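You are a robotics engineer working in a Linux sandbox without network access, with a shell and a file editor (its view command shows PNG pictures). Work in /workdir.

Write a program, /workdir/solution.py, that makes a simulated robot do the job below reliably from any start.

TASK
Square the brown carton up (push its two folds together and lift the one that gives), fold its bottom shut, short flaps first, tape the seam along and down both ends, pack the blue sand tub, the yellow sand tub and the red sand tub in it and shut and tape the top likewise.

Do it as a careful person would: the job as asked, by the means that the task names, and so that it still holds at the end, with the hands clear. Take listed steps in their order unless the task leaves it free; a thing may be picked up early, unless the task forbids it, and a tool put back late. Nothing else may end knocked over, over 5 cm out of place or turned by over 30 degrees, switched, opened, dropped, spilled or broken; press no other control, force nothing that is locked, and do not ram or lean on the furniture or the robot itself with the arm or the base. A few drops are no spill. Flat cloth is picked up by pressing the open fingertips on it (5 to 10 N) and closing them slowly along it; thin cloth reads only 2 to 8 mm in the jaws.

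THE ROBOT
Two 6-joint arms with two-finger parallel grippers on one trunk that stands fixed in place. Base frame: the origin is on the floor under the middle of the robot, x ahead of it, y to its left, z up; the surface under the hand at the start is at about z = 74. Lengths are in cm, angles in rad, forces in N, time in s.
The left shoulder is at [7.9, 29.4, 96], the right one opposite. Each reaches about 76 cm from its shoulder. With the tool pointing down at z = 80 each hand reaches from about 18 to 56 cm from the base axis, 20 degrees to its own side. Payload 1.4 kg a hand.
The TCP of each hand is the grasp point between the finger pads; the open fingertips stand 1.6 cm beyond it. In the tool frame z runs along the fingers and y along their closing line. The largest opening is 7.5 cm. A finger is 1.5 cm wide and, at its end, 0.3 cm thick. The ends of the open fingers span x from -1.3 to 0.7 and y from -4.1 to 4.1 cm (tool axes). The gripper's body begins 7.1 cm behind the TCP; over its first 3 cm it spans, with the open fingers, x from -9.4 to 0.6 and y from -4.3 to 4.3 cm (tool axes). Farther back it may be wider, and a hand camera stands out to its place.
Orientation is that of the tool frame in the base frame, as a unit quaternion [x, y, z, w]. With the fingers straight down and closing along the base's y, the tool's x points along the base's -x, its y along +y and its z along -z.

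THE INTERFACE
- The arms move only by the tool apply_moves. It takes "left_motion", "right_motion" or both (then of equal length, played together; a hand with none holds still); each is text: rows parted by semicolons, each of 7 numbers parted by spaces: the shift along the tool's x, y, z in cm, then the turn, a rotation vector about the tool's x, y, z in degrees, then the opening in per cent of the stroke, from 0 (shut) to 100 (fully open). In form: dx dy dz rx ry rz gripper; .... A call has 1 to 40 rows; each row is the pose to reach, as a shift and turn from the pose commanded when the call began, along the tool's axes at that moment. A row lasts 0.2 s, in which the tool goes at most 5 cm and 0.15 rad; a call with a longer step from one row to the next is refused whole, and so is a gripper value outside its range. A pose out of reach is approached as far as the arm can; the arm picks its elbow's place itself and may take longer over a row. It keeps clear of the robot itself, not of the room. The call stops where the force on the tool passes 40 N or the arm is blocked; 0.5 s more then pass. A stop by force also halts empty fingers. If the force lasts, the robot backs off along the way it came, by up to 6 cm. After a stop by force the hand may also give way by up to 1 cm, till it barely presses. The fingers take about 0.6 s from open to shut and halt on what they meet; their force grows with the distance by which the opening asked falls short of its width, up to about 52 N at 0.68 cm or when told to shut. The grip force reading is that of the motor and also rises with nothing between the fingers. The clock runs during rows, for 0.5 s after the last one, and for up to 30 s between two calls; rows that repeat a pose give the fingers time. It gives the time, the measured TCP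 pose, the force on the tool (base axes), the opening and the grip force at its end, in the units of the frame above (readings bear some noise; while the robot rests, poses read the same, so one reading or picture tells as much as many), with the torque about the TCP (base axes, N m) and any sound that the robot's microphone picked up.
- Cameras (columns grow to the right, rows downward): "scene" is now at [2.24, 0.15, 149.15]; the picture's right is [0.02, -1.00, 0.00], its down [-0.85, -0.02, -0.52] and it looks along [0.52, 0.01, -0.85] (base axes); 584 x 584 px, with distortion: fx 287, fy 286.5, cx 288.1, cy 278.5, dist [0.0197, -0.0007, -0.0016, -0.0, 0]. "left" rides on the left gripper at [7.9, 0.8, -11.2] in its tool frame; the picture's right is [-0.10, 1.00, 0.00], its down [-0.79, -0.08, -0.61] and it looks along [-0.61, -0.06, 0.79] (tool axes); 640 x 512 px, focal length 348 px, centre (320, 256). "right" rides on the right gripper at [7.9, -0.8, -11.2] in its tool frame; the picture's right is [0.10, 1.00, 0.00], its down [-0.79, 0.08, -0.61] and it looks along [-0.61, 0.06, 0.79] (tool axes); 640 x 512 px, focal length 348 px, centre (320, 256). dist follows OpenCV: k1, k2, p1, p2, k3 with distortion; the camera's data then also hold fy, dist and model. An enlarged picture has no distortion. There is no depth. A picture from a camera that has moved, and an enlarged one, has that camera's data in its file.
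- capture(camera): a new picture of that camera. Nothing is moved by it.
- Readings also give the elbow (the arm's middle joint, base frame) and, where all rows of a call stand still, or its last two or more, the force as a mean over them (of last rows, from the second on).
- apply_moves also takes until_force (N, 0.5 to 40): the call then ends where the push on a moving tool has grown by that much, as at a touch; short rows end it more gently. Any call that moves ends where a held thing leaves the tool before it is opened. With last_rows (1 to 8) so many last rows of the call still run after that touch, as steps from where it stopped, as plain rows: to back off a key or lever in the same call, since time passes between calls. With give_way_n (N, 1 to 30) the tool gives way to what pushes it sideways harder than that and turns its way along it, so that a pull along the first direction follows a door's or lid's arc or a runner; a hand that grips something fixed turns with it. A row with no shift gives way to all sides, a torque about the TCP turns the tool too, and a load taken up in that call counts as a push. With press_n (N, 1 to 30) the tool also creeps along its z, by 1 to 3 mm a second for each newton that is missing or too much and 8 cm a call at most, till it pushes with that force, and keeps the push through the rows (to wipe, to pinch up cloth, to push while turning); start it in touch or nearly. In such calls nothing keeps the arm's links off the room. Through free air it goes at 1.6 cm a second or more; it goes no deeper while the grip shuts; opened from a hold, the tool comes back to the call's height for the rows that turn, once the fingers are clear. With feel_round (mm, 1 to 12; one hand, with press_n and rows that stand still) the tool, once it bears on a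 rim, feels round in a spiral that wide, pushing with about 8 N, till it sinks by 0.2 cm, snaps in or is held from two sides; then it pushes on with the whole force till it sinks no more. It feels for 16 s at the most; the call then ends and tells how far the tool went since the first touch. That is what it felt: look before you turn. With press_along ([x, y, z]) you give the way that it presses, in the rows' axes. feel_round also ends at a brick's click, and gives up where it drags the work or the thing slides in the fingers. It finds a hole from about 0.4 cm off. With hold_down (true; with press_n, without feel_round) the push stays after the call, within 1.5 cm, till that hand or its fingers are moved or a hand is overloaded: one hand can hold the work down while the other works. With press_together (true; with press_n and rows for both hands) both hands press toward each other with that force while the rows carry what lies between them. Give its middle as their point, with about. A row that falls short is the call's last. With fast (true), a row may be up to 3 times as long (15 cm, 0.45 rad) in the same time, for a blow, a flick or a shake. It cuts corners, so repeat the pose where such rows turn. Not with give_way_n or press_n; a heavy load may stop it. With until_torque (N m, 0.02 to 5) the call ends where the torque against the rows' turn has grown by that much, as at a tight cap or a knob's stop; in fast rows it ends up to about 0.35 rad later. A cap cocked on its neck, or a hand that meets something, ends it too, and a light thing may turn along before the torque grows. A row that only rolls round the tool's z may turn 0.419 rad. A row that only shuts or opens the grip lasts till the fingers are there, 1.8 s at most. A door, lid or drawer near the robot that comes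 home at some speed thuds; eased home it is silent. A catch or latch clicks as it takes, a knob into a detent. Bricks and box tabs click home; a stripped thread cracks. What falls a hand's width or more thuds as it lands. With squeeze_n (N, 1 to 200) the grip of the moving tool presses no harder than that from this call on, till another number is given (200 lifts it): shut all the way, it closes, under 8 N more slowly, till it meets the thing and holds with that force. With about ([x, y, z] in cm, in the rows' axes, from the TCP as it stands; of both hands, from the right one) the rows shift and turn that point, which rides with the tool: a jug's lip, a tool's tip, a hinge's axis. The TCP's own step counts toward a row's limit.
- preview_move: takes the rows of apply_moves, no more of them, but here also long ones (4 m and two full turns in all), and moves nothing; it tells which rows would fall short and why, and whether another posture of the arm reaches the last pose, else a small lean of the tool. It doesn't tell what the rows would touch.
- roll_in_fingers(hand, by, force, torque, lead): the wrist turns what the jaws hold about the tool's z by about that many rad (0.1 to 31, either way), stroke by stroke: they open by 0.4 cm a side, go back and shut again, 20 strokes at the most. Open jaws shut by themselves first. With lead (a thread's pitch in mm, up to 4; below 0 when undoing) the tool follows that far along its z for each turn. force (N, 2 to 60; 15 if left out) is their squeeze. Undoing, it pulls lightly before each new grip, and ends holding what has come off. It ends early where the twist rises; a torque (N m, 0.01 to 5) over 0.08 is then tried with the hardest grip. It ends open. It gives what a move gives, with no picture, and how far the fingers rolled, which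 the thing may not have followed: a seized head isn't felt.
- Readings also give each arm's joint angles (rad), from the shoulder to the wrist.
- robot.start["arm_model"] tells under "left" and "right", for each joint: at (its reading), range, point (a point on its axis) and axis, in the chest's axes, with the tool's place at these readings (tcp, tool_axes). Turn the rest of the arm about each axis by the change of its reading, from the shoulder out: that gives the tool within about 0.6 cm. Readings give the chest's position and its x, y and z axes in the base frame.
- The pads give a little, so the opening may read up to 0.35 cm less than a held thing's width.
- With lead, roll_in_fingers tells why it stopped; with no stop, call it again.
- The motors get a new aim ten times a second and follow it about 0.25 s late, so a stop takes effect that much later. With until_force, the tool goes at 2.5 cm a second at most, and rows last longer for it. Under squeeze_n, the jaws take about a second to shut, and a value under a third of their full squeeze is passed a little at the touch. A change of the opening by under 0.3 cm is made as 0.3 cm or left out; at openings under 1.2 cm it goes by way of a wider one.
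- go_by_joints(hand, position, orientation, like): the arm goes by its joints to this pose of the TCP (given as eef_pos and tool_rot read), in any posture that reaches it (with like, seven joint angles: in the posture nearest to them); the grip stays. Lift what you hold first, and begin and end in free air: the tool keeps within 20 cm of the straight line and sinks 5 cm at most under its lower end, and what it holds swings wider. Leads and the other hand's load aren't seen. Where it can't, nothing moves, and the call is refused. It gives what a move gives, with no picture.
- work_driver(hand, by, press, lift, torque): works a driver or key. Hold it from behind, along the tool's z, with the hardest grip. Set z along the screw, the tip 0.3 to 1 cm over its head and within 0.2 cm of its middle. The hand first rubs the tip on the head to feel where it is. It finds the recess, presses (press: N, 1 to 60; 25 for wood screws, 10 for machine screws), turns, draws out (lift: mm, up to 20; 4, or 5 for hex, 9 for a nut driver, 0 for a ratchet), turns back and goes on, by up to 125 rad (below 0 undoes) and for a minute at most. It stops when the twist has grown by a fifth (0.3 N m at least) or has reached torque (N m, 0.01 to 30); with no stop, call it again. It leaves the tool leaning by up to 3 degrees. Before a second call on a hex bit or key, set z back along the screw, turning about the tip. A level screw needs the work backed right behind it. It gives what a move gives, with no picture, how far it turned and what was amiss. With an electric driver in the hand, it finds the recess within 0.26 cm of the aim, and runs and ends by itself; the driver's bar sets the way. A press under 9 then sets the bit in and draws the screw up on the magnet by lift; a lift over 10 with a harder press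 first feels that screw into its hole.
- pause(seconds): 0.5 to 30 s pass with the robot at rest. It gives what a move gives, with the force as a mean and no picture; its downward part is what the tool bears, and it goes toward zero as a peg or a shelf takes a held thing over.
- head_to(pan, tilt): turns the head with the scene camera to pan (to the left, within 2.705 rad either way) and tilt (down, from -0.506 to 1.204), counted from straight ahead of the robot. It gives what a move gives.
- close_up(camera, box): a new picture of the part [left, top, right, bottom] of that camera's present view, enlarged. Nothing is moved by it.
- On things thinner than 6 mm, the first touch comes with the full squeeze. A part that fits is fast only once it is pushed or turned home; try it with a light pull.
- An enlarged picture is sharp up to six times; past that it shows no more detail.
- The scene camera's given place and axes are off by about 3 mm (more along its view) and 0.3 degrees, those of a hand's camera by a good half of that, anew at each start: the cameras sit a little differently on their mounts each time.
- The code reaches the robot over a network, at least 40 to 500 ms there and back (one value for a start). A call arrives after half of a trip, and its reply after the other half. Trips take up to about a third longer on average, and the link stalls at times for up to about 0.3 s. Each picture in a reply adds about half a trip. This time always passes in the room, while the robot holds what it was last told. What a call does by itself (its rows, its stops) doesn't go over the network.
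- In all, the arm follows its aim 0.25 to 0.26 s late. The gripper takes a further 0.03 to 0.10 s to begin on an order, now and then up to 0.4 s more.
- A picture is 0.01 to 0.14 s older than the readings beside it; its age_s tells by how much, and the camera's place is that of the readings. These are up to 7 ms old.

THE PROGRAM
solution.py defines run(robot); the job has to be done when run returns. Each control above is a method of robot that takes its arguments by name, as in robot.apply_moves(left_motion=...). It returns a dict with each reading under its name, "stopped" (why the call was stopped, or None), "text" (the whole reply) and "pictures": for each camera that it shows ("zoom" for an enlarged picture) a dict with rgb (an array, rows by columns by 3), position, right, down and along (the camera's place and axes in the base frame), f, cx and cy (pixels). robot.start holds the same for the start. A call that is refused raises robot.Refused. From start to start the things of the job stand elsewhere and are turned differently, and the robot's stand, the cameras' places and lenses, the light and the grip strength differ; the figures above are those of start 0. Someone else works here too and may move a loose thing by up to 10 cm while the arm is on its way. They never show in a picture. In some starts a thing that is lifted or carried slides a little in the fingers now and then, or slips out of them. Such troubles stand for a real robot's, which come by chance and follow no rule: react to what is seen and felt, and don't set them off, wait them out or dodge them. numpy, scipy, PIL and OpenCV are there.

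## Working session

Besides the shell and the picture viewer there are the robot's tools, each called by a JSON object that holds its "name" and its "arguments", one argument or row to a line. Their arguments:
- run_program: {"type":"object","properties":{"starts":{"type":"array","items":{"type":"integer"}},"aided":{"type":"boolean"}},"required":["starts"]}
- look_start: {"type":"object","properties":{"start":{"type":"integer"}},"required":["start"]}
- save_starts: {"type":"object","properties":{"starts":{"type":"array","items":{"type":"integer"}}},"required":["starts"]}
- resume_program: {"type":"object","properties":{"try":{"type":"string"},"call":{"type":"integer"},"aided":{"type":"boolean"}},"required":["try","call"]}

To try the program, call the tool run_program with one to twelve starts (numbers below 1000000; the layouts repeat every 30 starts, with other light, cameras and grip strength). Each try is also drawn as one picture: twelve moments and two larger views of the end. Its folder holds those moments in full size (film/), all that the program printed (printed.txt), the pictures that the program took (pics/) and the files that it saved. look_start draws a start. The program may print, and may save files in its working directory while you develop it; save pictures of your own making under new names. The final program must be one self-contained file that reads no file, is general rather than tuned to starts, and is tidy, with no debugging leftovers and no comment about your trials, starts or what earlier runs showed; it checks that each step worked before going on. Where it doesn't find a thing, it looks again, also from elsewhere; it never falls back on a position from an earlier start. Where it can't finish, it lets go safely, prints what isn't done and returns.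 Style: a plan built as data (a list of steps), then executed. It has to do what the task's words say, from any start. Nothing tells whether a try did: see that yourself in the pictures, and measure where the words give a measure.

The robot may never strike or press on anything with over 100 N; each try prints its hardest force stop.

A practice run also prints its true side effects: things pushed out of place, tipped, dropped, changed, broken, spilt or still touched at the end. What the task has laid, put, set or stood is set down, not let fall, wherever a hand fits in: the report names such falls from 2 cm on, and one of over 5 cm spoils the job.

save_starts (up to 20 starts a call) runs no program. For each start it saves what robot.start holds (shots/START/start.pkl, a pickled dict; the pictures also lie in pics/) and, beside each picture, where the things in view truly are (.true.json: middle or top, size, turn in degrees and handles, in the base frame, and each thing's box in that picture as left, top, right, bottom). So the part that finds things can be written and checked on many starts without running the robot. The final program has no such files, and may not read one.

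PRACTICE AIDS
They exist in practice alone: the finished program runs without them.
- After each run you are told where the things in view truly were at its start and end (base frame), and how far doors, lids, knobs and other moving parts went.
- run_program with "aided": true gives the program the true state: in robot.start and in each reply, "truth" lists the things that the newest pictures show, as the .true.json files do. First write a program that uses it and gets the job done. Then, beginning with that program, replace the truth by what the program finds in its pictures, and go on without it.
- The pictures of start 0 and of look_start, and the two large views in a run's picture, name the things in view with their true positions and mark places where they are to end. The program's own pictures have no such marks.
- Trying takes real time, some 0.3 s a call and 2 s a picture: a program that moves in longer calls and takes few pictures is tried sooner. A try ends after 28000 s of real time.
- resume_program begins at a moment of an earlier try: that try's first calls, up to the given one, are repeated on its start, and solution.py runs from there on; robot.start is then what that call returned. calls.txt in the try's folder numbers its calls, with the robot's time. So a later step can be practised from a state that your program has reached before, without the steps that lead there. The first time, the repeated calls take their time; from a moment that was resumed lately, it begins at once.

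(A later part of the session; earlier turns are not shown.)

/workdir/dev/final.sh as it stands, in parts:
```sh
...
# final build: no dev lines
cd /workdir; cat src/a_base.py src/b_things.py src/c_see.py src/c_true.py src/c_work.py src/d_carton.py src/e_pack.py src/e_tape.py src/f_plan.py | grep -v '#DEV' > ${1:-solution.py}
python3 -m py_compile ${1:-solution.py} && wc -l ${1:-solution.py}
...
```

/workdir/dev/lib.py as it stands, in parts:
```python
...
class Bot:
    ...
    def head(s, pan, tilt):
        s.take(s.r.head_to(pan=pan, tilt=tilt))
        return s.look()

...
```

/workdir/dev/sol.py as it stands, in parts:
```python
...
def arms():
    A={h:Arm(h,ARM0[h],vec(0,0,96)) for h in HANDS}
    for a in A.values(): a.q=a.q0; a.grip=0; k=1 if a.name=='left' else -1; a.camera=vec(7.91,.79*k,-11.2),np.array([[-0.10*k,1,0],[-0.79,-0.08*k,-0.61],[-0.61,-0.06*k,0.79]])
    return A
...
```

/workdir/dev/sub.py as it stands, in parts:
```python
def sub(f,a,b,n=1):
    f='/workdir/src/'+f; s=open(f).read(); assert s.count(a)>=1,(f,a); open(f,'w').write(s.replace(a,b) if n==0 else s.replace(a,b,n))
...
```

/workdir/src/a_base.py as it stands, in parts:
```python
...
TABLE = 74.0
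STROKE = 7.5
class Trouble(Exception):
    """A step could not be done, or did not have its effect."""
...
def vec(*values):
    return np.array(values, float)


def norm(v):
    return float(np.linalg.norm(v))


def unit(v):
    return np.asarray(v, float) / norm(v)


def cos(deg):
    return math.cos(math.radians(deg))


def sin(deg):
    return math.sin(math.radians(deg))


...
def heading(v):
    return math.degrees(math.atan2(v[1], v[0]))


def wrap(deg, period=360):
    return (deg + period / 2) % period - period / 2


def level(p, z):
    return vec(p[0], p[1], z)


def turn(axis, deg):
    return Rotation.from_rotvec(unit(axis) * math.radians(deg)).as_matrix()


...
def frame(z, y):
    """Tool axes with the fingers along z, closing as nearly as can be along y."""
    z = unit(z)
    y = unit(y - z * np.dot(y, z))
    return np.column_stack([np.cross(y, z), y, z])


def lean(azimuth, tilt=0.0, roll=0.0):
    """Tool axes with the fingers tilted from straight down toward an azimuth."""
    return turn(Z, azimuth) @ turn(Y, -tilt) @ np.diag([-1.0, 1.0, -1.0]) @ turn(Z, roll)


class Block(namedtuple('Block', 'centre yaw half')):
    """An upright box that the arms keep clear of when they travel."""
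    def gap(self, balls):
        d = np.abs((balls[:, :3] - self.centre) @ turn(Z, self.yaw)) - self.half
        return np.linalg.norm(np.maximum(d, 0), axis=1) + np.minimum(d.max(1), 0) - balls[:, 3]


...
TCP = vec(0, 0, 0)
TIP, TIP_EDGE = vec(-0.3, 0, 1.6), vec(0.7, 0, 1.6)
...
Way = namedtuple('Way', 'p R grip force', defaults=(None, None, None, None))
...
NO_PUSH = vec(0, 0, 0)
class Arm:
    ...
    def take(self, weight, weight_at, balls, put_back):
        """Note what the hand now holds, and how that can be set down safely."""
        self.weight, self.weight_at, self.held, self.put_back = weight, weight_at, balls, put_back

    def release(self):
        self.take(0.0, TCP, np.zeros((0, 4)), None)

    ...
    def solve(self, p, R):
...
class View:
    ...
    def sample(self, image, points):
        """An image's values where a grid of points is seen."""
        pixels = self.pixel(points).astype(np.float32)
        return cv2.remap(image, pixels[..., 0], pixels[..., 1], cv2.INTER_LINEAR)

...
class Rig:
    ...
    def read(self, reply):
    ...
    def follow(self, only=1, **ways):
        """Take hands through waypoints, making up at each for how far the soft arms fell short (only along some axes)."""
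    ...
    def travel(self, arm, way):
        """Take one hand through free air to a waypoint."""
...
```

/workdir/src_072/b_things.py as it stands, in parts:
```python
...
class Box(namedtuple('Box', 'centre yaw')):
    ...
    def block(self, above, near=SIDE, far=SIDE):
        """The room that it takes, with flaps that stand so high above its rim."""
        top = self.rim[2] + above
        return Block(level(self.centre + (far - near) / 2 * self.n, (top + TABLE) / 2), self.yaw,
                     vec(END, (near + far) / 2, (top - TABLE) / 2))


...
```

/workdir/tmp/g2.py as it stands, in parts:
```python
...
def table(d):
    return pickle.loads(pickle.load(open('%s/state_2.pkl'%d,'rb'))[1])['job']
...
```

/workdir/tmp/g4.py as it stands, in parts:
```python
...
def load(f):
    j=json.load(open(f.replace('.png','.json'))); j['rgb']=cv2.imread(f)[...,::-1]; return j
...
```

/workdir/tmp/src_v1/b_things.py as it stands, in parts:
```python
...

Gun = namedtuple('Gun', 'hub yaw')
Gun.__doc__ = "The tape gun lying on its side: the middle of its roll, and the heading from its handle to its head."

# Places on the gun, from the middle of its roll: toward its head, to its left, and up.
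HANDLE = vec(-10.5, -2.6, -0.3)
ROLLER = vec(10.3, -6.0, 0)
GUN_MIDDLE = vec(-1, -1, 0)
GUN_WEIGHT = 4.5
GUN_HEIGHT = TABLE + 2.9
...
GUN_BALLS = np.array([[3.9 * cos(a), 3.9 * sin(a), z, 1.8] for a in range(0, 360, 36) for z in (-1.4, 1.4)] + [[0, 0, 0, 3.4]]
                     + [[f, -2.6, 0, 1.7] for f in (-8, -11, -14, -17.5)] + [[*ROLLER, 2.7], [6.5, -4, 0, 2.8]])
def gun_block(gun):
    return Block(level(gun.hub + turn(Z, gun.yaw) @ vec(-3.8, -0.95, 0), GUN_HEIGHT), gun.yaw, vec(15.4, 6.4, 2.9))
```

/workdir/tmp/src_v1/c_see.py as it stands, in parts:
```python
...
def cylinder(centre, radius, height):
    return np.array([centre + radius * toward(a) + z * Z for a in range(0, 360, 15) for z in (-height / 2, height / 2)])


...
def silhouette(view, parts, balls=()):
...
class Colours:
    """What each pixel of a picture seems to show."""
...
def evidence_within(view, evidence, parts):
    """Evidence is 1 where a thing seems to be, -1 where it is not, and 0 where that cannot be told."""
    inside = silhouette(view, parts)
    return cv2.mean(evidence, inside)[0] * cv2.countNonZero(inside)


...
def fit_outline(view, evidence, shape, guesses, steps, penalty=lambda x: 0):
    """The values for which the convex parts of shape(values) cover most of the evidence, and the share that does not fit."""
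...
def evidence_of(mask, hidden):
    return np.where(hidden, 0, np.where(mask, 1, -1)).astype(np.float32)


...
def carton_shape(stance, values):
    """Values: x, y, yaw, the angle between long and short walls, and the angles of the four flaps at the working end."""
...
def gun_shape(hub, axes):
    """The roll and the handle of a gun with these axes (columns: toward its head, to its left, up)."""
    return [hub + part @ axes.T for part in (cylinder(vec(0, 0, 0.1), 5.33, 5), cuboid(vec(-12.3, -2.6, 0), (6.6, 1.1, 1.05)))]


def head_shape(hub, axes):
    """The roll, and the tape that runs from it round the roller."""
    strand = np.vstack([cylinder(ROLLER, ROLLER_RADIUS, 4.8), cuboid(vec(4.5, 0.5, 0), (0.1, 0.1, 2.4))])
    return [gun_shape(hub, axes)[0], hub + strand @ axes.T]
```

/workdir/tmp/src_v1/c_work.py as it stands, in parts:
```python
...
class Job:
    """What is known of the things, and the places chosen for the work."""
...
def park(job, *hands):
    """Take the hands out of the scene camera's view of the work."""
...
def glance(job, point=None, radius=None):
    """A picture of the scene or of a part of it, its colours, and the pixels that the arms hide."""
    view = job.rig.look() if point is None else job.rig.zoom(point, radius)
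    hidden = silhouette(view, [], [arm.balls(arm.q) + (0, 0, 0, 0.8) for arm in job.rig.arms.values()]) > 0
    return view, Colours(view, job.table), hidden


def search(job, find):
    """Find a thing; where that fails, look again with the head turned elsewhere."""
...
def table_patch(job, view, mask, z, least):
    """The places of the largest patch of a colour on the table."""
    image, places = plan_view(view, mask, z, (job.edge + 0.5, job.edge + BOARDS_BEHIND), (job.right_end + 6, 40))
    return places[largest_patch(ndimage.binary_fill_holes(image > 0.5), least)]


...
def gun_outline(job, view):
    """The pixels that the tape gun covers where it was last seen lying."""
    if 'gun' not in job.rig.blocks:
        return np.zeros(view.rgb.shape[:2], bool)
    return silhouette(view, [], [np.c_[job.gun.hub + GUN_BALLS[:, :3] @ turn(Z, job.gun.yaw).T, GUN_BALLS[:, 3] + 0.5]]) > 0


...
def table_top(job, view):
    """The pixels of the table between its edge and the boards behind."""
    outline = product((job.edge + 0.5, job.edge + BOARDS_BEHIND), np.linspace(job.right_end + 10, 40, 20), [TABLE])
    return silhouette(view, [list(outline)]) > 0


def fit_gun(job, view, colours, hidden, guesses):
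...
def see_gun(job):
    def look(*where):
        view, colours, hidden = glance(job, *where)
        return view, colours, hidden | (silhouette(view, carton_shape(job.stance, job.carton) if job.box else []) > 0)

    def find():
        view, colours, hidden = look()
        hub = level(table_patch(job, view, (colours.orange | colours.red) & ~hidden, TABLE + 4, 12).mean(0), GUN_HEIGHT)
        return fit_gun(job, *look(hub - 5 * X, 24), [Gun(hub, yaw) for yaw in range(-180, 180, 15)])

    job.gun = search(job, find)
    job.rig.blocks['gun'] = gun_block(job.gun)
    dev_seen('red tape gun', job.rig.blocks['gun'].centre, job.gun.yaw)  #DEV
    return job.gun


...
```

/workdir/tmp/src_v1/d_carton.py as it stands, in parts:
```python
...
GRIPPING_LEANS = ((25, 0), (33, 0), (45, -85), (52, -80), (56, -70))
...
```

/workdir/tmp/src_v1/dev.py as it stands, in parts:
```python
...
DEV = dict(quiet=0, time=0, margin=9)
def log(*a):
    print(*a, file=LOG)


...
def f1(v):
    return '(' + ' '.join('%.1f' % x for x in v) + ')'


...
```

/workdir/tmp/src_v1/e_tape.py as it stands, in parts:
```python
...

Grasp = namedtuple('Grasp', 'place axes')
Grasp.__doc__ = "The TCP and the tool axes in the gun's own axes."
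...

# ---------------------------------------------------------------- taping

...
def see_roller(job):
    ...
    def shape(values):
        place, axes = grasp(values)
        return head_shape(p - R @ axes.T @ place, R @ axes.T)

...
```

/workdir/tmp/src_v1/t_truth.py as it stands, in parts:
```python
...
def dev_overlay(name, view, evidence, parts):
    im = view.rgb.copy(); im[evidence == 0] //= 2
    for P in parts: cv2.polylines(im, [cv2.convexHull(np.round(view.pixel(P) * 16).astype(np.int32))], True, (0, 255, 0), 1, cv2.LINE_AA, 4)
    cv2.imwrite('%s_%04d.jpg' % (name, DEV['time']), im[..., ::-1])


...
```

View /workdir/tmp/m.png

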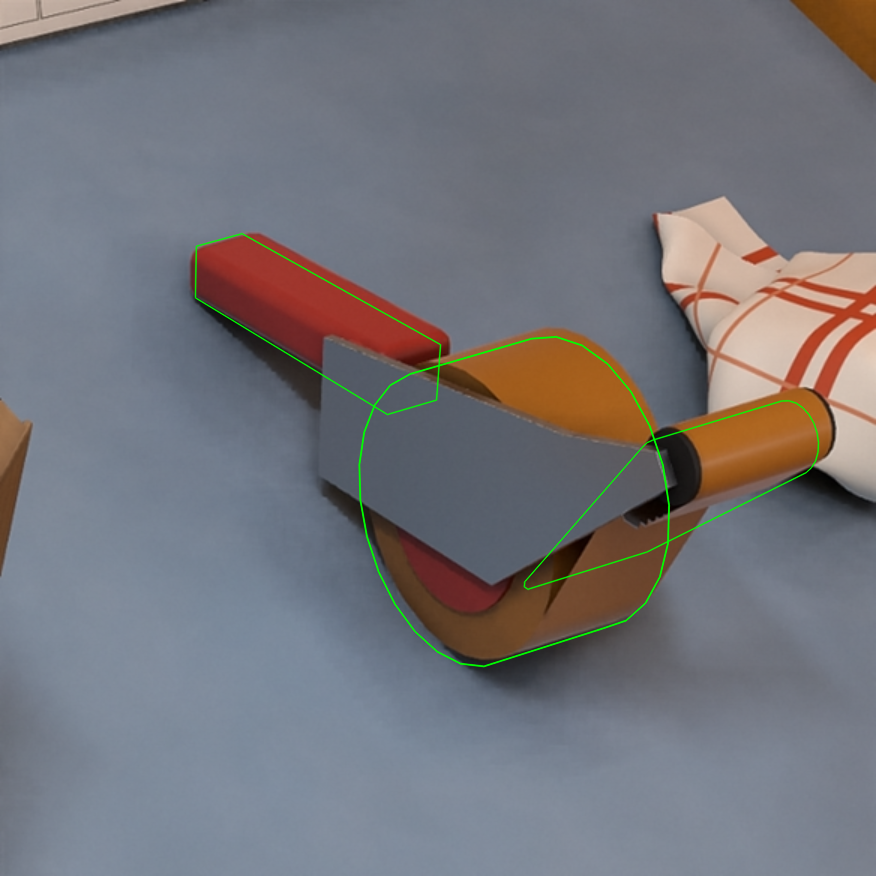

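```bash
cd /workdir; sed -n 1,17p src/d_carton.py; sed -n 70,140p dev/dry.py | cut -c1-260; grep -n "at_handle\|handle_grasp\|fit_gun\|gun_block\|Grasp(" src/*.py | grep -v "^src/e_tape" | cut -c1-140
```

```text
# ---------------------------------------------------------------- squaring and standing the carton

def lies_in_place(job, place, distance, angle):
    box = see_box(job)
    return norm((box.centre - place.centre)[:2]) < distance and abs(box.yaw - place.yaw) < angle


def flat_is_in_place(job):
    return job.stance != FLAT or lies_in_place(job, job.flat, 2.2, 6)


# Tilts and rolls at which a finger bears with its rough end or back, not with its smooth edge.
GRIPPING_LEANS = ((25, 0), (33, 0), (45, -85), (52, -80), (56, -70))


        a=job.rig.arms[hand]; a.dq=np.radians(RNG.normal(0,1,6)*(.8,.8,.8,2.5,2.5,2.5)); a.dp=RNG.normal(0,1,3)*(1.2,.5,.5); a.reckon_aim()
    NY={'square':(0,.7),'stand':(-3,.9),'swivel':(0,.9),'lay_down':(0,1.3),'fold_long_flap':(0,.3)}
    g['PLAN'][:]=[st._replace(action=noisy(st.action,*NY[st.action.__name__])) if st.action.__name__ in NY else st for st in g['PLAN']]
def see_box(job,stances=(),scan=()):
    if job.box is None: job.expect(box=Box(vec(*LAY['flat'][:2],74),LAY['flat'][2]+180))
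    if sys._getframe(1).f_code.co_name=='route': return Box(job.box.centre+vec(*eval(os.environ.get('LAG','0,1')),0),job.box.yaw+(-7 if job.box.yaw>120 else 7))
    return job.box
GUN=[float(x) for x in os.environ.get('GUN','%f,%f,0'%(65+D[0],-54+D[1])).split(',')]
if NOISE and 'GUN' not in os.environ: GUN=[GUN[0]+RNG.normal(0,1.5),GUN[1]+RNG.normal(0,1.5),RNG.normal(-3,5)]
def see_gun(job):
    job.gun=job.gun or g['Gun'](vec(*GUN[:2],76.9),GUN[2]); job.rig.blocks['gun']=g['gun_block'](job.gun); return job.gun
def see_tub(job,c):
    if c not in job.rig.blocks: job.rig.blocks[c]=g['tub_block'](g['level'](LAY['tubs'][c],78.6))
    return job.rig.blocks[c].centre+2.1*Z
def feel(rig,arm,place):
    rig.move(**{arm.name:g['Way'](place-Z)}); return place[2]
g['Rig'].feel=feel; g['Rig'].heard=lambda s:'rip snap'; g['Seam'].confirm_tape=lambda s:0
def see_roller(job):
    seam=g['Seam'](job); job.rig.travel(seam.arm,seam.way(-5.5,-2)); T=g['TAPING']; g['hold_gun'](job,T._replace(axes=g['turn'](g['Y'],float(os.environ.get('SAG',0)))@T.axes))
class Col:
    tub=lid=lambda s,c:0
    def __init__(s,v,t): s.bluish=s.yellowish=s.reddish=s.red=s.blue=s.yellow=s.light=np.zeros((9,9))
g['View'].sample=lambda s,im,P:np.tile((np.abs(np.arange(41)-20)<6)*1.,(9,1))
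def widths(f,hand,w):
    def h(job,*a):
        k=hand or a[0].name; g['DEV']['width']={k:w}
        try: return f(job,*a)
        finally: g['DEV']['width']={}
    return h
def mark(j,n):
    print('   margin %.2f'%g['DEV']['margin'],g['DEV']['margin_q'] if g['DEV']['margin']<.12 else ''); print('   BENT',*g['DEV']['bent']) if g['DEV'].get('bent',(0,))[0]>3 else 0; g['DEV'].update(margin=9,bent=(0,)); return n==g['STOP']
g.update(see_table=see_table,see_tray=see_tray,see_box=see_box,see_gun=see_gun,see_tub=see_tub,confirm_box=lambda job:0,see_roller=see_roller,Colours=Col,fit_arm=lambda *a:9,
  find_lid=lambda v,c,m,h,z,x,y:vec(np.mean(x),np.mean(y),z),find_tub=lambda v,m,l:l,angles=lambda:0,mark=mark,glance=lambda *a:(g['DEV']['rig'].scene,Col(0,0),0),
  pinch_board=widths(g['pinch_board'],None,.2),take_tub=widths(g['take_tub'],None,5),take_gun=widths(g['take_gun'],'right',2.2))
g['PLAN'][:]=[st._replace(check=None) for st in g['PLAN']]
if not os.environ.get('CAL'): g['PLAN'][1:3]=[st._replace(action=cal if NOISE else lambda *a:0) for st in g['PLAN'][1:3]]
if 'Seam' in g:
    real=g['Seam'].roller
    def roller(m):
        a,u=real(m); F=m.arm.force; fs=F@m.s; E=2*g['END']
        if fs>2: return (-1.2,u) if u<.4 else (1.0,1.2)
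        if F[2]<-2: return (a,1.2) if a<E+.4 else (E+1.2,-1.5)
        if fs<-2: return E+1.2,u
        return a,u
    g['Seam'].roller=roller
g['DEV']['dry']=True
t=time.time()
try: g['run'](r); print('DRY OK arms gap %.1f'%r.gap,'time',round(r.now['time']),'cpu %.1f'%(time.time()-t))
except Exception as e: print('DRY FAIL',repr(e),[(f.name,f.lineno) for f in traceback.extract_tb(e.__traceback__)][1:])
pickle.dump(ALL,open('/tmp/dry/rows.pkl','wb'))
src/b_things.py:42:def gun_block(gun):
src/c_work.py:157:def fit_gun(job, view, colours, hidden, guesses):
src/c_work.py:178:        return fit_gun(job, *look(hub - 5 * X, 24), [Gun(hub, yaw) for yaw in range(-180, 180, 15)])
src/c_work.py:181:    job.rig.blocks['gun'] = gun_block(job.gun)
```

```bash
cd /workdir; cat > tmp/e.py <<'P'
from sub import *
sub('b_things.py', '''Gun = namedtuple('Gun', 'hub yaw')
Gun.__doc__ = "The tape gun lying on its side: the middle of its roll, and the heading from its handle to its head."

# Places on the gun, from the middle of its roll: toward its head, to its left, and up.
''', '''# The gun lies on its side plate, but may come to rest otherwise when it falls: the rise of its head, and its turn about its length.
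ON_PLATE, ON_FACE, ON_ROLL, ON_ROLLER = (0, 0), (0, 180), (21, -90), (7, 90)


class Gun(namedtuple('Gun', 'hub yaw attitude', defaults=(ON_PLATE,))):
    """The tape gun: the middle of its roll, the heading from its handle to its head, and how it rests."""

    @property
    def axes(self):
        """Columns: toward its head, to its left, and away from its side plate."""
        return turn(Z, self.yaw) @ turn(Y, -self.attitude[0]) @ turn(X, self.attitude[1])

    def at(self, places):
        return self.hub + places @ self.axes.T


# Places on the gun, in its own axes.
''')
sub('b_things.py', '''GUN_MIDDLE = vec(-1, -1, 0)
''', '''PLATE = np.array([(-7.1, -4.6, -2.9), (-7, 1, -2.9), (3.4, 0.8, -2.9), (11.3, -6.2, -2.9), (10.6, -7.1, -2.9)])
GUN_MIDDLE = vec(-1, -1, 0)
''')
sub('b_things.py', '''    return Block(level(gun.hub + turn(Z, gun.yaw) @ vec(-3.8, -0.95, 0), GUN_HEIGHT), gun.yaw, vec(15.4, 6.4, 2.9))''',
 '''    return Block(gun.at(vec(-3.8, -0.95, 0)), gun.yaw, np.abs(turn(Z, -gun.yaw) @ gun.axes) @ (15.4, 6.4, 2.9))''')
sub('c_see.py', '''    return [gun_shape(hub, axes)[0], hub + strand @ axes.T]''', '''    return [gun_shape(hub, axes)[0], hub + strand @ axes.T]


def resting_gun(place, yaw, attitude):
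    """The gun in this attitude, with its lowest point on the table."""
    gun = Gun(level(place, 0), yaw, attitude)
    lowest = np.vstack([gun.at(PLATE), *gun_shape(gun.hub, gun.axes), *head_shape(gun.hub, gun.axes)])[:, 2].min()
    return gun._replace(hub=level(place, TABLE - lowest))''')
sub('c_work.py', '''np.c_[job.gun.hub + GUN_BALLS[:, :3] @ turn(Z, job.gun.yaw).T, GUN_BALLS[:, 3] + 0.5]''', '''np.c_[job.gun.at(GUN_BALLS[:, :3]), GUN_BALLS[:, 3] + 0.5]''')
s=open('src/c_work.py').read()
a=s.index('def fit_gun('); b=s.index('    job.gun = search(job, find)')
s=s[:a]+'''def fit_gun(view, evidence, hub, attitude):
    """The gun in this attitude that best covers the evidence, and the share that does not fit. Its grey plate may hide some."""
    height = resting_gun(hub, 0, attitude).hub[2]
    total = np.maximum(evidence, 0).sum() + 1

    def placed(values):
        return Gun(level(values, height), wrap(values[2]), attitude)

    def plate(values):
        gun = placed(values)
        return [gun.at(PLATE)] if (view.p - gun.hub) @ gun.axes[:, 2] < 0 else []

    def shape(values):
        gun = placed(values)
        return gun_shape(gun.hub, gun.axes) + (head_shape(gun.hub, gun.axes) + plate(values) if attitude != ON_PLATE else [])

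    values, misfit = fit_outline(view, evidence, shape, [vec(*hub[:2], yaw) for yaw in range(-180, 180, 15)], (0.7, 0.7, 5),
                                 lambda values: evidence_within(view, evidence, plate(values)) / total)
    log('   GUN', attitude, f1(values), 'misfit %.2f' % misfit); dev_overlay('gun%d' % attitude[1], view, evidence, shape(values))  #DEV
    return placed(values), misfit


def see_gun(job):
    def look(*where):
        view, colours, hidden = glance(job, *where)
        return view, colours, hidden | (silhouette(view, carton_shape(job.stance, job.carton) if job.box else []) > 0)

    def find():
        view, colours, hidden = look()
        hub = level(table_patch(job, view, (colours.orange | colours.red) & ~hidden, TABLE + 4, 4).mean(0), GUN_HEIGHT)
        view, colours, hidden = look(hub - 5 * X, 24)
        mask = colours.orange | colours.red
        near = (silhouette(view, [cylinder(hub, 22, 4)]) > 0) & (colours.red | ~mask | table_top(job, view))
        evidence = evidence_of(mask, hidden | ~near | colours.brown & ~mask)
        fits = [fit_gun(view, evidence, hub, ON_PLATE)]
        if fits[0][1] > 0.2:
            fits += [fit_gun(view, evidence, hub, attitude) for attitude in (ON_FACE, ON_ROLL, ON_ROLLER)]
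        gun, misfit = min(fits, key=lambda fit: fit[1])
        if misfit > 0.45:
            raise Trouble('the tape gun is not found')
        return gun

'''+s[b:]
open('src/c_work.py','w').write(s)

s=open('src/e_tape.py').read()
a=s.index("Grasp = namedtuple("); b=s.index('# ---------------------------------------------------------------- taping')
s=s[:a]+'''Grasp = namedtuple('Grasp', 'place axes width', defaults=(2.2,))
Grasp.__doc__ = "The TCP and the tool axes in the gun's own axes, and the width between the fingers."


def handle_grasp(tilt, reverse=False, roll=0):
    return Grasp(HANDLE + 2 * abs(sin(roll)) * Z, turn(X, roll) @ frame(vec(sin(tilt), 0, -cos(tilt)), -Y if reverse else Y))


def top_grasps(place, attitude):
    """Grasps from above, across the whole width of a gun that stands on edge."""
    axes = Gun(place, 0, attitude).axes
    return [Grasp(place, axes.T @ lean(azimuth, tilt), 5.4) for tilt in (15, 35, -5, 50, -25, -45) for azimuth in (0, 180)]


# Only with the hand the other way round can the roller be brought to both ends of the carton.
TAPING = handle_grasp(15, reverse=True)
MOVING = [handle_grasp(tilt) for tilt in range(19, 60, 6)] + [handle_grasp(tilt, reverse=True) for tilt in (15, 25, 5)]
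STRETCHING = [handle_grasp(tilt, reverse, roll) for roll in (-18, 18, -30, 30) for tilt in (0, 20) for reverse in (False, True)]
STRETCHING += [handle_grasp(tilt, reverse=True) for tilt in (-10, -25)]
# How a fallen gun is taken, and the attitude in which it is let go to settle a quarter turn nearer to its plate.
RIGHTING = {
    ON_FACE: ([handle_grasp(tilt, reverse, 180) for tilt in (20, 5, -20, 35, 50) for reverse in (False, True)], (3, -98)),
    ON_ROLL: (top_grasps(ROLLER - 0.2 * Z, ON_ROLL), (8, -25)),
    ON_ROLLER: (top_grasps(vec(0, 3, -0.2), ON_ROLLER), (3, 25)),
}


def at_gun(gun, grasp, above=0.0, back=0.0, grip=None):
    R = gun.axes @ grasp.axes
    return Way(gun.at(grasp.place) + above * Z - back * R[:, 2], R, grip)


def opening_for(grasp):
    return min(100, (grasp.width + 3.8) / STROKE * 100)


def hold_gun(job, grasp):
    job.grasp = grasp
    job.rig.right.take(GUN_WEIGHT, (GUN_MIDDLE - grasp.place) @ grasp.axes,
                       np.c_[(GUN_BALLS[:, :3] - grasp.place) @ grasp.axes, GUN_BALLS[:, 3]], partial(lay_gun, job, job.gun))


def centre_on_handle(job):
    """Where the gun lies, by the place of its handle in the hand's own camera."""
    view, gun = job.rig.look('right'), job.gun
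    beside = np.linspace(-4, 4, 41)
    top = gun.at(np.array([[HANDLE + vec(f, l, 0) for l in beside] for f in range(-6, 3)])) + 1.3 * Z
    red = view.sample(Colours(view, job.table).reddish.astype(np.float32), top) > 0.5
    middles = [beside[row].mean() for row in red if 7 < row.sum() < 23]
    log('   HAND gun', red.sum(1), f1(middles))  #DEV
    if len(middles) < 3 or abs(np.median(middles)) > 1.8:
        raise Trouble('the tape gun has been moved')
    return gun._replace(hub=gun.at(np.median(middles) * Y))


def take_gun(job, grasp):
    rig, arm = job.rig, job.rig.right
    arm.point = TCP
    rig.travel(arm, at_gun(job.gun, grasp, 0, 7, opening_for(grasp)))
    gun = centre_on_handle(job) if job.gun.attitude in (ON_PLATE, ON_FACE) else job.gun
    rig.move(right=[at_gun(gun, grasp, 0, 4), at_gun(gun, grasp)], step=2)
    rig.move(right=Way(grip=0), hold=2)
    if not -0.6 < arm.width - grasp.width < 1:
        raise Trouble('the right hand has missed the tape gun')
    del rig.blocks['gun']
    hold_gun(job, grasp)
    rig.move(right=at_gun(gun, grasp, 4), step=1)


def lay_gun(job, gun):
    """The gun sags in the fingers, so its head lands first; it is let go only when the handle is down too."""
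    rig, arm, grasp = job.rig, job.rig.right, job.grasp
    arm.point = TCP
    rig.travel(arm, at_gun(gun, grasp, 5))
    rig.move(right=at_gun(gun, grasp, 0.5), step=1)
    arm.release()
    rig.follow(only=Z, right=[at_gun(gun, grasp)] * 2)
    rig.move(right=Way(arm.at() - 0.3 * Z, grip=opening_for(grasp)), hold=2)
    rig.move(right=at_gun(gun, grasp, 0, 7))
    job.gun = gun
    rig.blocks['gun'] = gun_block(gun)


def drag_gun(job):
    """Press a fingertip on the gun's roll and draw it toward the table's edge, where its handle is within reach."""
    rig, arm, gun = job.rig, job.rig.right, job.gun
    begin = gun.at(-2.6 * Y) + 2.6 * Z
    shift = level(vec(job.edge + 8, job.gun_rest.hub[1] - 3) - gun.hub[:2], 0)
    if gun.attitude not in (ON_PLATE, ON_FACE) or norm(shift) < 3:
        raise Trouble('the tape gun is out of reach')
    arm.point = TIP

    def tip(leaning, share, above=0.0, push=0.0, drag=0.0):
        at = begin + share * shift
        return Way(at + above * Z, lean(heading(at - arm.points[0]), *leaning), 0, drag * unit(shift) - push * Z)

    leaning = max(GRIPPING_LEANS, key=lambda leaning: arm.ease([tip(leaning, 0, 4), tip(leaning, 0), tip(leaning, 1)]))
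    log('   DRAG', leaning, f1(shift))  #DEV
    rig.travel(arm, tip(leaning, 0, 4))
    rig.move(right=[tip(leaning, 0), tip(leaning, 0, 0, 8)], step=0.5)
    rig.follow(only=X + Y, right=[tip(leaning, share, 0, 8, 2) for share in np.linspace(0.1, 1, 10)])
    rig.move(right=[Way(arm.at(), force=NO_PUSH), Way(arm.at() + 4 * Z)])
    rig.blocks['gun'] = gun_block(gun._replace(hub=gun.hub + shift))


def gun_lies_at(job, place):
    gun, place = see_gun(job), getattr(job, place)
    near = norm(gun_block(gun).centre - gun_block(place).centre) < 2.8 and abs(wrap(gun.yaw - place.yaw)) < 12
    return near and gun.attitude == ON_PLATE


def grasp_ease(job, gun, grasp):
    """How well the right hand can take or leave the gun so; not at all where the arm would hit something."""
    arm, ease = job.rig.right, 0.2
    for way in (at_gun(gun, grasp, *offset) for offset in ((0, 0), (5, 0), (0, 7))):
        q, margin = arm.solve(way.p, way.R)
        balls = arm.balls(q, opening_for(grasp))
        if margin < 0 or any(block.gap(balls).min() < 0 for name, block in job.rig.blocks.items() if name != 'gun'):
            return 0
        ease = min(ease, margin)
    return ease


def next_gun_move(job, place):
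    """The grasp and the goal that bring the gun nearest to lying at this place, or None. The grasp leans as the reach demands."""
    gun, rest = job.gun, job.gun_rest
    if gun.attitude == ON_PLATE:
        choices = MOVING, STRETCHING
        goals = [Gun(gun.hub + share * (place.hub - gun.hub), gun.yaw + share * wrap(place.yaw - gun.yaw)) for share in (1, 0.6, 0.4)]
    else:
        *choices, attitude = RIGHTING[gun.attitude]
        goals = [resting_gun(rest.hub + vec(out, -4, 0), rest.yaw + swing, attitude)
                 for swing in sorted(range(-180, 180, 20), key=abs) for out in (0, -5, 5)]
        goals = [goal for goal in goals if job.rig.blocks['carton'].gap(np.c_[goal.at(GUN_BALLS[:, :3]), GUN_BALLS[:, 3]]).min() > 2]
    for grasps in choices:
        takings = [(grasp_ease(job, gun, grasp), grasp) for grasp in grasps]
        for goal in goals:
            eases = [min(ease, grasp_ease(job, goal, grasp)) if ease > 0.1 else 0 for ease, grasp in takings]
            if max(eases) > 0.1:
                return grasps[np.argmax(eases)], goal


def move_gun(job, place):
    """Lay the gun at a place, in as many stages as it takes."""
    for _ in range(6):
        if gun_lies_at(job, place):
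            return
        move = next_gun_move(job, getattr(job, place))
        if move:
            grasp, goal = move
            log('   MOVE', f1(job.gun.axes @ grasp.axes[:, 2] * 57), f1(goal.hub), round(goal.yaw), goal.attitude)  #DEV
            take_gun(job, grasp)
            lay_gun(job, goal)
        else:
            drag_gun(job)
        park(job, 'right')


'''+s[b:]
s=s.replace("""        place, axes = grasp(values)
""","""        place, axes, _ = grasp(values)
""")
open('src/e_tape.py','w').write(s)
P
PYTHONPATH=dev ./py tmp/e.py; dev/final.sh tmp/f2.py
cat > tmp/t.py <<'P'
import json,sys,glob,pickle,time,numpy as np,cv2,collections
from PIL import Image
g={'__name__':'lib'}; exec(compile(open('/workdir/tmp/f2.py').read(),'s','exec'),g); globals().update(g)
class R: start=pickle.load(open('/workdir/shots/28/start.pkl','rb'))
def mkjob(run):
    job=Job(R)
    def rich(x):
        if isinstance(x, dict): return {k: rich(v) for k, v in x.items()}
        if isinstance(x, tuple) and len(x) == 3 and isinstance(x[0], str) and x[0] == 'NT': return g[x[1]](*[rich(v) for v in x[2]])
        if isinstance(x, list): return [rich(v) for v in x]
        return x
    st=rich(pickle.loads(pickle.load(open('runs/%s/state_11.pkl'%run,'rb'))[1]))
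    job.__dict__.update(st['job']); job.rig.blocks=st['blocks']
    for h,d in st['arms'].items(): job.rig.arms[h].__dict__.update(d)
    return job
if __name__=='__main__':
  job=mkjob(sys.argv[1]); att=g[sys.argv[2]]
  print('edge',job.edge,job.gun_rest,job.taping)
  for yaw in (90,135,180,225):
    for hub in ((job.edge+8,job.gun_rest.hub[1]-3),(54.5,-59),(62,-48),(68,-45)):
        job.gun=resting_gun(hub,yaw,att); t=time.time()
        m=next_gun_move(job,job.gun_rest)
        print(sys.argv[2],yaw,np.round(hub),m and (np.round(job.gun.axes@m[0].axes[:,2],1),np.round(m[1].hub),round(m[1].yaw),np.round(m[1].axes@m[0].axes[:,2],1)),'%.0fs'%(time.time()-t))
P
for a in ON_PLATE ON_FACE ON_ROLL ON_ROLLER; do ./py tmp/t.py 105_start137 $a > tmp/o_$a.txt & done; wait; cat tmp/o_ON_*.txt; nproc
```

```text
2239 tmp/f2.py
unused top: []
unused methods: []
unused attrs: ['__doc__']
undefined: []
longest 137 over 140: 0
2
```

```bash
cd /workdir; cat py; sed -i "s/^if __name__=='__main__':/if len(sys.argv)>2:/" tmp/t.py; for a in ON_PLATE ON_FACE ON_ROLL ON_ROLLER; do ./py tmp/t.py 105_start137 $a > tmp/o_$a.txt & done; wait; cat tmp/o_ON_*.txt | sed 's/array//g' | tr -s ' '
```

```text
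#!/bin/bash
edge 40.2 Gun(hub=([ 54.2, -47.5, 76.9]), yaw=50.059845976060785, attitude=(0, 0)) Box(centre=([ 51.2, -23.5, 74. ]), yaw=131)
ON_FACE 90 [ 48. -50.] None 4s
ON_FACE 90 [ 54. -59.] None 1s
ON_FACE 90 [ 62 -48] None 1s
ON_FACE 90 [ 68 -45] None 1s
ON_FACE 135 [ 48. -50.] None 4s
ON_FACE 135 [ 54. -59.] None 1s
ON_FACE 135 [ 62 -48] None 1s
ON_FACE 135 [ 68 -45] None 1s
ON_FACE 180 [ 48. -50.] None 1s
ON_FACE 180 [ 54. -59.] None 1s
ON_FACE 180 [ 62 -48] None 1s
ON_FACE 180 [ 68 -45] None 1s
ON_FACE 225 [ 48. -50.] (([ 0.2, 0.2, -0.9]), ([ 49., -52., 80.]), -70, ([ 0.8, 0.6, -0.1])) 6s
ON_FACE 225 [ 54. -59.] None 1s
ON_FACE 225 [ 62 -48] None 1s
ON_FACE 225 [ 68 -45] None 1s
edge 40.2 Gun(hub=([ 54.2, -47.5, 76.9]), yaw=50.059845976060785, attitude=(0, 0)) Box(centre=([ 51.2, -23.5, 74. ]), yaw=131)
ON_PLATE 90 [ 48. -50.] (([ 0.3, -0. , -1. ]), ([ 54., -48., 77.]), 50, ([ 0.2, -0.2, -1. ])) 2s
ON_PLATE 90 [ 54. -59.] None 2s
ON_PLATE 90 [ 62 -48] None 2s
ON_PLATE 90 [ 68 -45] None 2s
ON_PLATE 135 [ 48. -50.] (([ 0.3, -0.3, -0.9]), ([ 52., -49., 77.]), 84, ([-0. , -0.4, -0.9])) 2s
ON_PLATE 135 [ 54. -59.] None 2s
ON_PLATE 135 [ 62 -48] None 2s
ON_PLATE 135 [ 68 -45] None 2s
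ON_PLATE 180 [ 48. -50.] None 2s
ON_PLATE 180 [ 54. -59.] None 2s
ON_PLATE 180 [ 62 -48] None 2s
ON_PLATE 180 [ 68 -45] None 1s
ON_PLATE 225 [ 48. -50.] None 1s
ON_PLATE 225 [ 54. -59.] None 1s
ON_PLATE 225 [ 62 -48] None 1s
ON_PLATE 225 [ 68 -45] None 1s
edge 40.2 Gun(hub=([ 54.2, -47.5, 76.9]), yaw=50.059845976060785, attitude=(0, 0)) Box(centre=([ 51.2, -23.5, 74. ]), yaw=131)
ON_ROLL 90 [ 48. -50.] None 1s
ON_ROLL 90 [ 54. -59.] (([-0. , -0.4, -0.9]), ([ 59., -52., 79.]), 190, ([ 0.8, -0.5, -0.4])) 4s
ON_ROLL 90 [ 62 -48] None 1s
ON_ROLL 90 [ 68 -45] None 1s
ON_ROLL 135 [ 48. -50.] (([ 0.4, -0.4, -0.8]), ([ 54., -52., 79.]), 170, ([ 0.7, -0.6, -0.3])) 8s
ON_ROLL 135 [ 54. -59.] (([ 0.4, -0.4, -0.8]), ([ 54., -52., 79.]), 170, ([ 0.7, -0.6, -0.3])) 8s
ON_ROLL 135 [ 62 -48] None 1s
ON_ROLL 135 [ 68 -45] None 1s
ON_ROLL 180 [ 48. -50.] (([ 0.6, -0. , -0.8]), ([ 54., -52., 79.]), 170, ([ 0.7, -0.6, -0.3])) 5s
ON_ROLL 180 [ 54. -59.] (([ 0.6, -0. , -0.8]), ([ 54., -52., 79.]), 170, ([ 0.7, -0.6, -0.3])) 3s
ON_ROLL 180 [ 62 -48] (([ 0.6, -0. , -0.8]), ([ 54., -52., 79.]), 170, ([ 0.7, -0.6, -0.3])) 2s
ON_ROLL 180 [ 68 -45] (([ 0.6, -0. , -0.8]), ([ 54., -52., 79.]), 170, ([ 0.7, -0.6, -0.3])) 2s
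ON_ROLL 225 [ 48. -50.] (([ 0.4, 0.4, -0.8]), ([ 54., -52., 79.]), 170, ([ 0.7, -0.6, -0.3])) 6s
ON_ROLL 225 [ 54. -59.] None 1s
ON_ROLL 225 [ 62 -48] None 0s
ON_ROLL 225 [ 68 -45] None 0s
edge 40.2 Gun(hub=([ 54.2, -47.5, 76.9]), yaw=50.059845976060785, attitude=(0, 0)) Box(centre=([ 51.2, -23.5, 74. ]), yaw=131)
ON_ROLLER 90 [ 48. -50.] (([-0. , -0.1, -1. ]), ([ 49., -52., 79.]), 50, ([ 0.6, -0.7, -0.4])) 1s
ON_ROLLER 90 [ 54. -59.] (([-0. , -0.6, -0.8]), ([ 54., -52., 79.]), 90, ([ 0.7, -0.7, -0.3])) 2s
ON_ROLLER 90 [ 62 -48] None 1s
ON_ROLLER 90 [ 68 -45] None 1s
ON_ROLLER 135 [ 48. -50.] (([ 0.2, -0.2, -1. ]), ([ 54., -52., 79.]), 70, ([ 0.7, -0.6, -0.4])) 2s
ON_ROLLER 135 [ 54. -59.] (([ 0.4, -0.4, -0.8]), ([ 54., -52., 79.]), 90, ([ 0.7, -0.7, -0.3])) 3s
ON_ROLLER 135 [ 62 -48] None 1s
ON_ROLLER 135 [ 68 -45] None 1s
ON_ROLLER 180 [ 48. -50.] (([ 0.3, -0. , -1. ]), ([ 54., -52., 79.]), 70, ([ 0.7, -0.6, -0.4])) 2s
ON_ROLLER 180 [ 54. -59.] (([ 0.6, -0. , -0.8]), ([ 54., -52., 79.]), 90, ([ 0.7, -0.7, -0.3])) 3s
ON_ROLLER 180 [ 62 -48] (([ 0.6, -0. , -0.8]), ([ 54., -52., 79.]), 90, ([ 0.7, -0.7, -0.3])) 3s
ON_ROLLER 180 [ 68 -45] (([ 0.8, -0. , -0.6]), ([ 59., -52., 79.]), 110, ([ 0.7, -0.6, -0.3])) 2s
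ON_ROLLER 225 [ 48. -50.] (([ 0.1, 0.1, -1. ]), ([ 49., -52., 79.]), 50, ([ 0.6, -0.7, -0.4])) 1s
ON_ROLLER 225 [ 54. -59.] None 1s
ON_ROLLER 225 [ 62 -48] (([ 0.5, 0.5, -0.7]), ([ 59., -52., 79.]), 110, ([ 0.8, -0.5, -0.3])) 2s
ON_ROLLER 225 [ 68 -45] None 1s
```

```bash
cd /workdir; cat > tmp/t2.py <<'P'
import sys; sys.argv=sys.argv[:1]
exec(open('/workdir/tmp/t.py').read())
job=mkjob('105_start137'); arm=job.rig.right
print(arm.dp,np.degrees(arm.dq))
def info(gun,grasp):
    o=[]
    for off in ((0,0),(5,0),(0,7)):
        way=at_gun(gun,grasp,*off); q,m=arm.solve(way.p,way.R); b=arm.balls(q,80)
        gp=min((bl.gap(b).min(),n) for n,bl in job.rig.blocks.items() if n!='gun')
        j=np.minimum(q-arm.low,arm.high-q).argmin()
        o.append('%.2f j%d %.1f%s'%(m,j+1,gp[0],gp[1][:3]))
    return ' | '.join(o)
for hub in ((48,-50),(45,-48),(45,-54)):
  for yaw in (170,200):
    gun=resting_gun(hub,yaw,ON_PLATE); print(hub,yaw)
    for t,r in ((-10,0),(-25,0),(-25,18),(-25,-18),(-32,0)):
        print('   ',t,r,info(gun,handle_grasp(t,True,r)))
for yaw in (50,90,110):
    gun=resting_gun((52,-49),yaw,ON_PLATE); print('goal',yaw)
    for t,r in ((-10,0),(-25,0),(-25,18),(-25,-18)):
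        print('   ',t,r,info(gun,handle_grasp(t,True,r)))
P
./py tmp/t2.py
```

```text
[ 1.03938866 -0.13154701  0.01925294] [-1.04357234 -0.30481888  0.71824103  1.72415822 -0.76872995 -0.07150288]
(48, -50) 170
    -10 0 -0.72 j3 -8.4tab | -0.66 j3 -6.7tab | -0.27 j3 -0.9tab
    -25 0 0.75 j3 1.2tab | 0.68 j3 6.2tab | 0.91 j3 5.9car
    -25 18 0.85 j3 0.9tab | 0.79 j3 3.6car | 1.02 j3 0.8car
    -25 -18 0.57 j3 0.9tab | 0.48 j3 5.9tab | 0.70 j3 6.9tab
    -32 0 1.00 j3 1.2tab | 0.94 j3 6.2tab | 1.19 j3 5.6car
(48, -50) 200
    -10 0 0.40 j3 1.1tab | 0.25 j3 2.5car | 0.36 j4 2.3car
    -25 0 0.95 j3 1.2tab | 0.87 j4 2.4car | 0.90 j4 2.3car
    -25 18 1.22 j2 -0.7car | 1.20 j3 -0.6car | 1.27 j4 -2.4car
    -25 -18 0.45 j3 0.9tab | 0.33 j3 3.8car | 0.36 j4 5.6car
    -32 0 1.12 j3 1.2tab | 1.07 j3 2.2car | 1.10 j4 2.4car
(45, -48) 170
    -10 0 0.42 j3 1.1tab | 0.28 j3 5.4car | 0.42 j3 4.8car
    -25 0 1.04 j3 1.2tab | 0.99 j3 4.4car | 1.05 j4 4.2car
    -25 18 1.11 j3 0.3car | 1.06 j3 0.8car | 1.13 j4 -0.2car
    -25 -18 0.92 j3 0.9tab | 0.86 j3 5.9tab | 0.90 j4 6.9tab
    -32 0 1.20 j2 1.2tab | 1.19 j3 4.2car | 1.30 j4 4.0car
(45, -48) 200
    -10 0 0.72 j4 -0.5car | 0.58 j4 -0.5car | 0.56 j4 -0.8car
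    -25 0 1.14 j4 -0.7car | 0.99 j4 -0.7car | 1.00 j4 -0.3car
    -25 18 1.31 j3 -3.0car | 1.29 j4 -3.0car | 1.18 j3 -2.9car
    -25 -18 0.76 j4 0.6car | 0.62 j4 0.6car | 0.57 j4 3.9car
    -32 0 1.22 j5 -0.5car | 1.18 j4 -0.5car | 1.19 j5 1.2car
(45, -54) 170
    -10 0 -0.35 j3 -5.6tab | -0.15 j3 -0.8tab | -0.11 j3 -0.3tab
    -25 0 0.85 j3 1.2tab | 0.79 j3 6.2tab | 0.96 j4 7.5tab
    -25 18 0.99 j3 0.9tab | 0.94 j3 5.9tab | 1.12 j4 4.7car
    -25 -18 0.62 j3 0.9tab | 0.53 j3 5.9tab | 0.70 j3 6.9tab
    -32 0 1.07 j3 1.2tab | 1.02 j3 6.2tab | 1.22 j4 7.2tab
(45, -54) 200
    -10 0 0.62 j3 1.1tab | 0.47 j4 4.9car | 0.46 j4 5.2car
    -25 0 1.03 j4 1.2tab | 0.89 j4 5.1car | 0.90 j4 5.7car
    -25 18 1.27 j2 0.9tab | 1.26 j4 1.8car | 1.26 j3 1.3car
    -25 -18 0.54 j3 0.9tab | 0.40 j4 5.9tab | 0.33 j4 6.9tab
    -32 0 1.17 j5 1.2tab | 1.07 j4 5.2car | 1.08 j4 6.7car
goal 50
    -10 0 0.44 j6 1.1tab | 0.38 j4 6.1tab | 0.31 j4 8.0tab
    -25 0 0.33 j6 1.2tab | 0.28 j4 6.2tab | 0.16 j4 7.5tab
    -25 18 -0.15 j3 -7.1tab | -0.40 j3 -4.3tab | -0.52 j3 -7.3tab
    -25 -18 0.32 j6 0.9tab | 0.32 j6 5.9tab | 0.24 j6 5.0car
goal 90
    -10 0 -0.22 j3 -6.2tab | -0.25 j3 -3.2tab | -0.41 j3 -6.8tab
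    -25 0 0.25 j3 1.2tab | -0.08 j3 4.4tab | 0.30 j3 5.0car
    -25 18 -0.47 j3 -7.8tab | -0.41 j3 -6.6tab | -0.48 j3 -7.7tab
    -25 -18 0.99 j3 0.9tab | 0.93 j3 5.9tab | 1.00 j6 5.4car
goal 110
    -10 0 -0.80 j3 -8.8tab | -0.49 j3 -6.9tab | -0.71 j3 -8.1tab
    -25 0 -0.10 j3 -0.9tab | -0.11 j3 2.3tab | 0.32 j3 4.3car
    -25 18 -0.57 j3 -7.5tab | -0.56 j3 -6.1tab | -0.51 j3 -6.5tab
    -25 -18 0.80 j3 0.9tab | 0.74 j3 5.9tab | 1.01 j3 6.9tab
```

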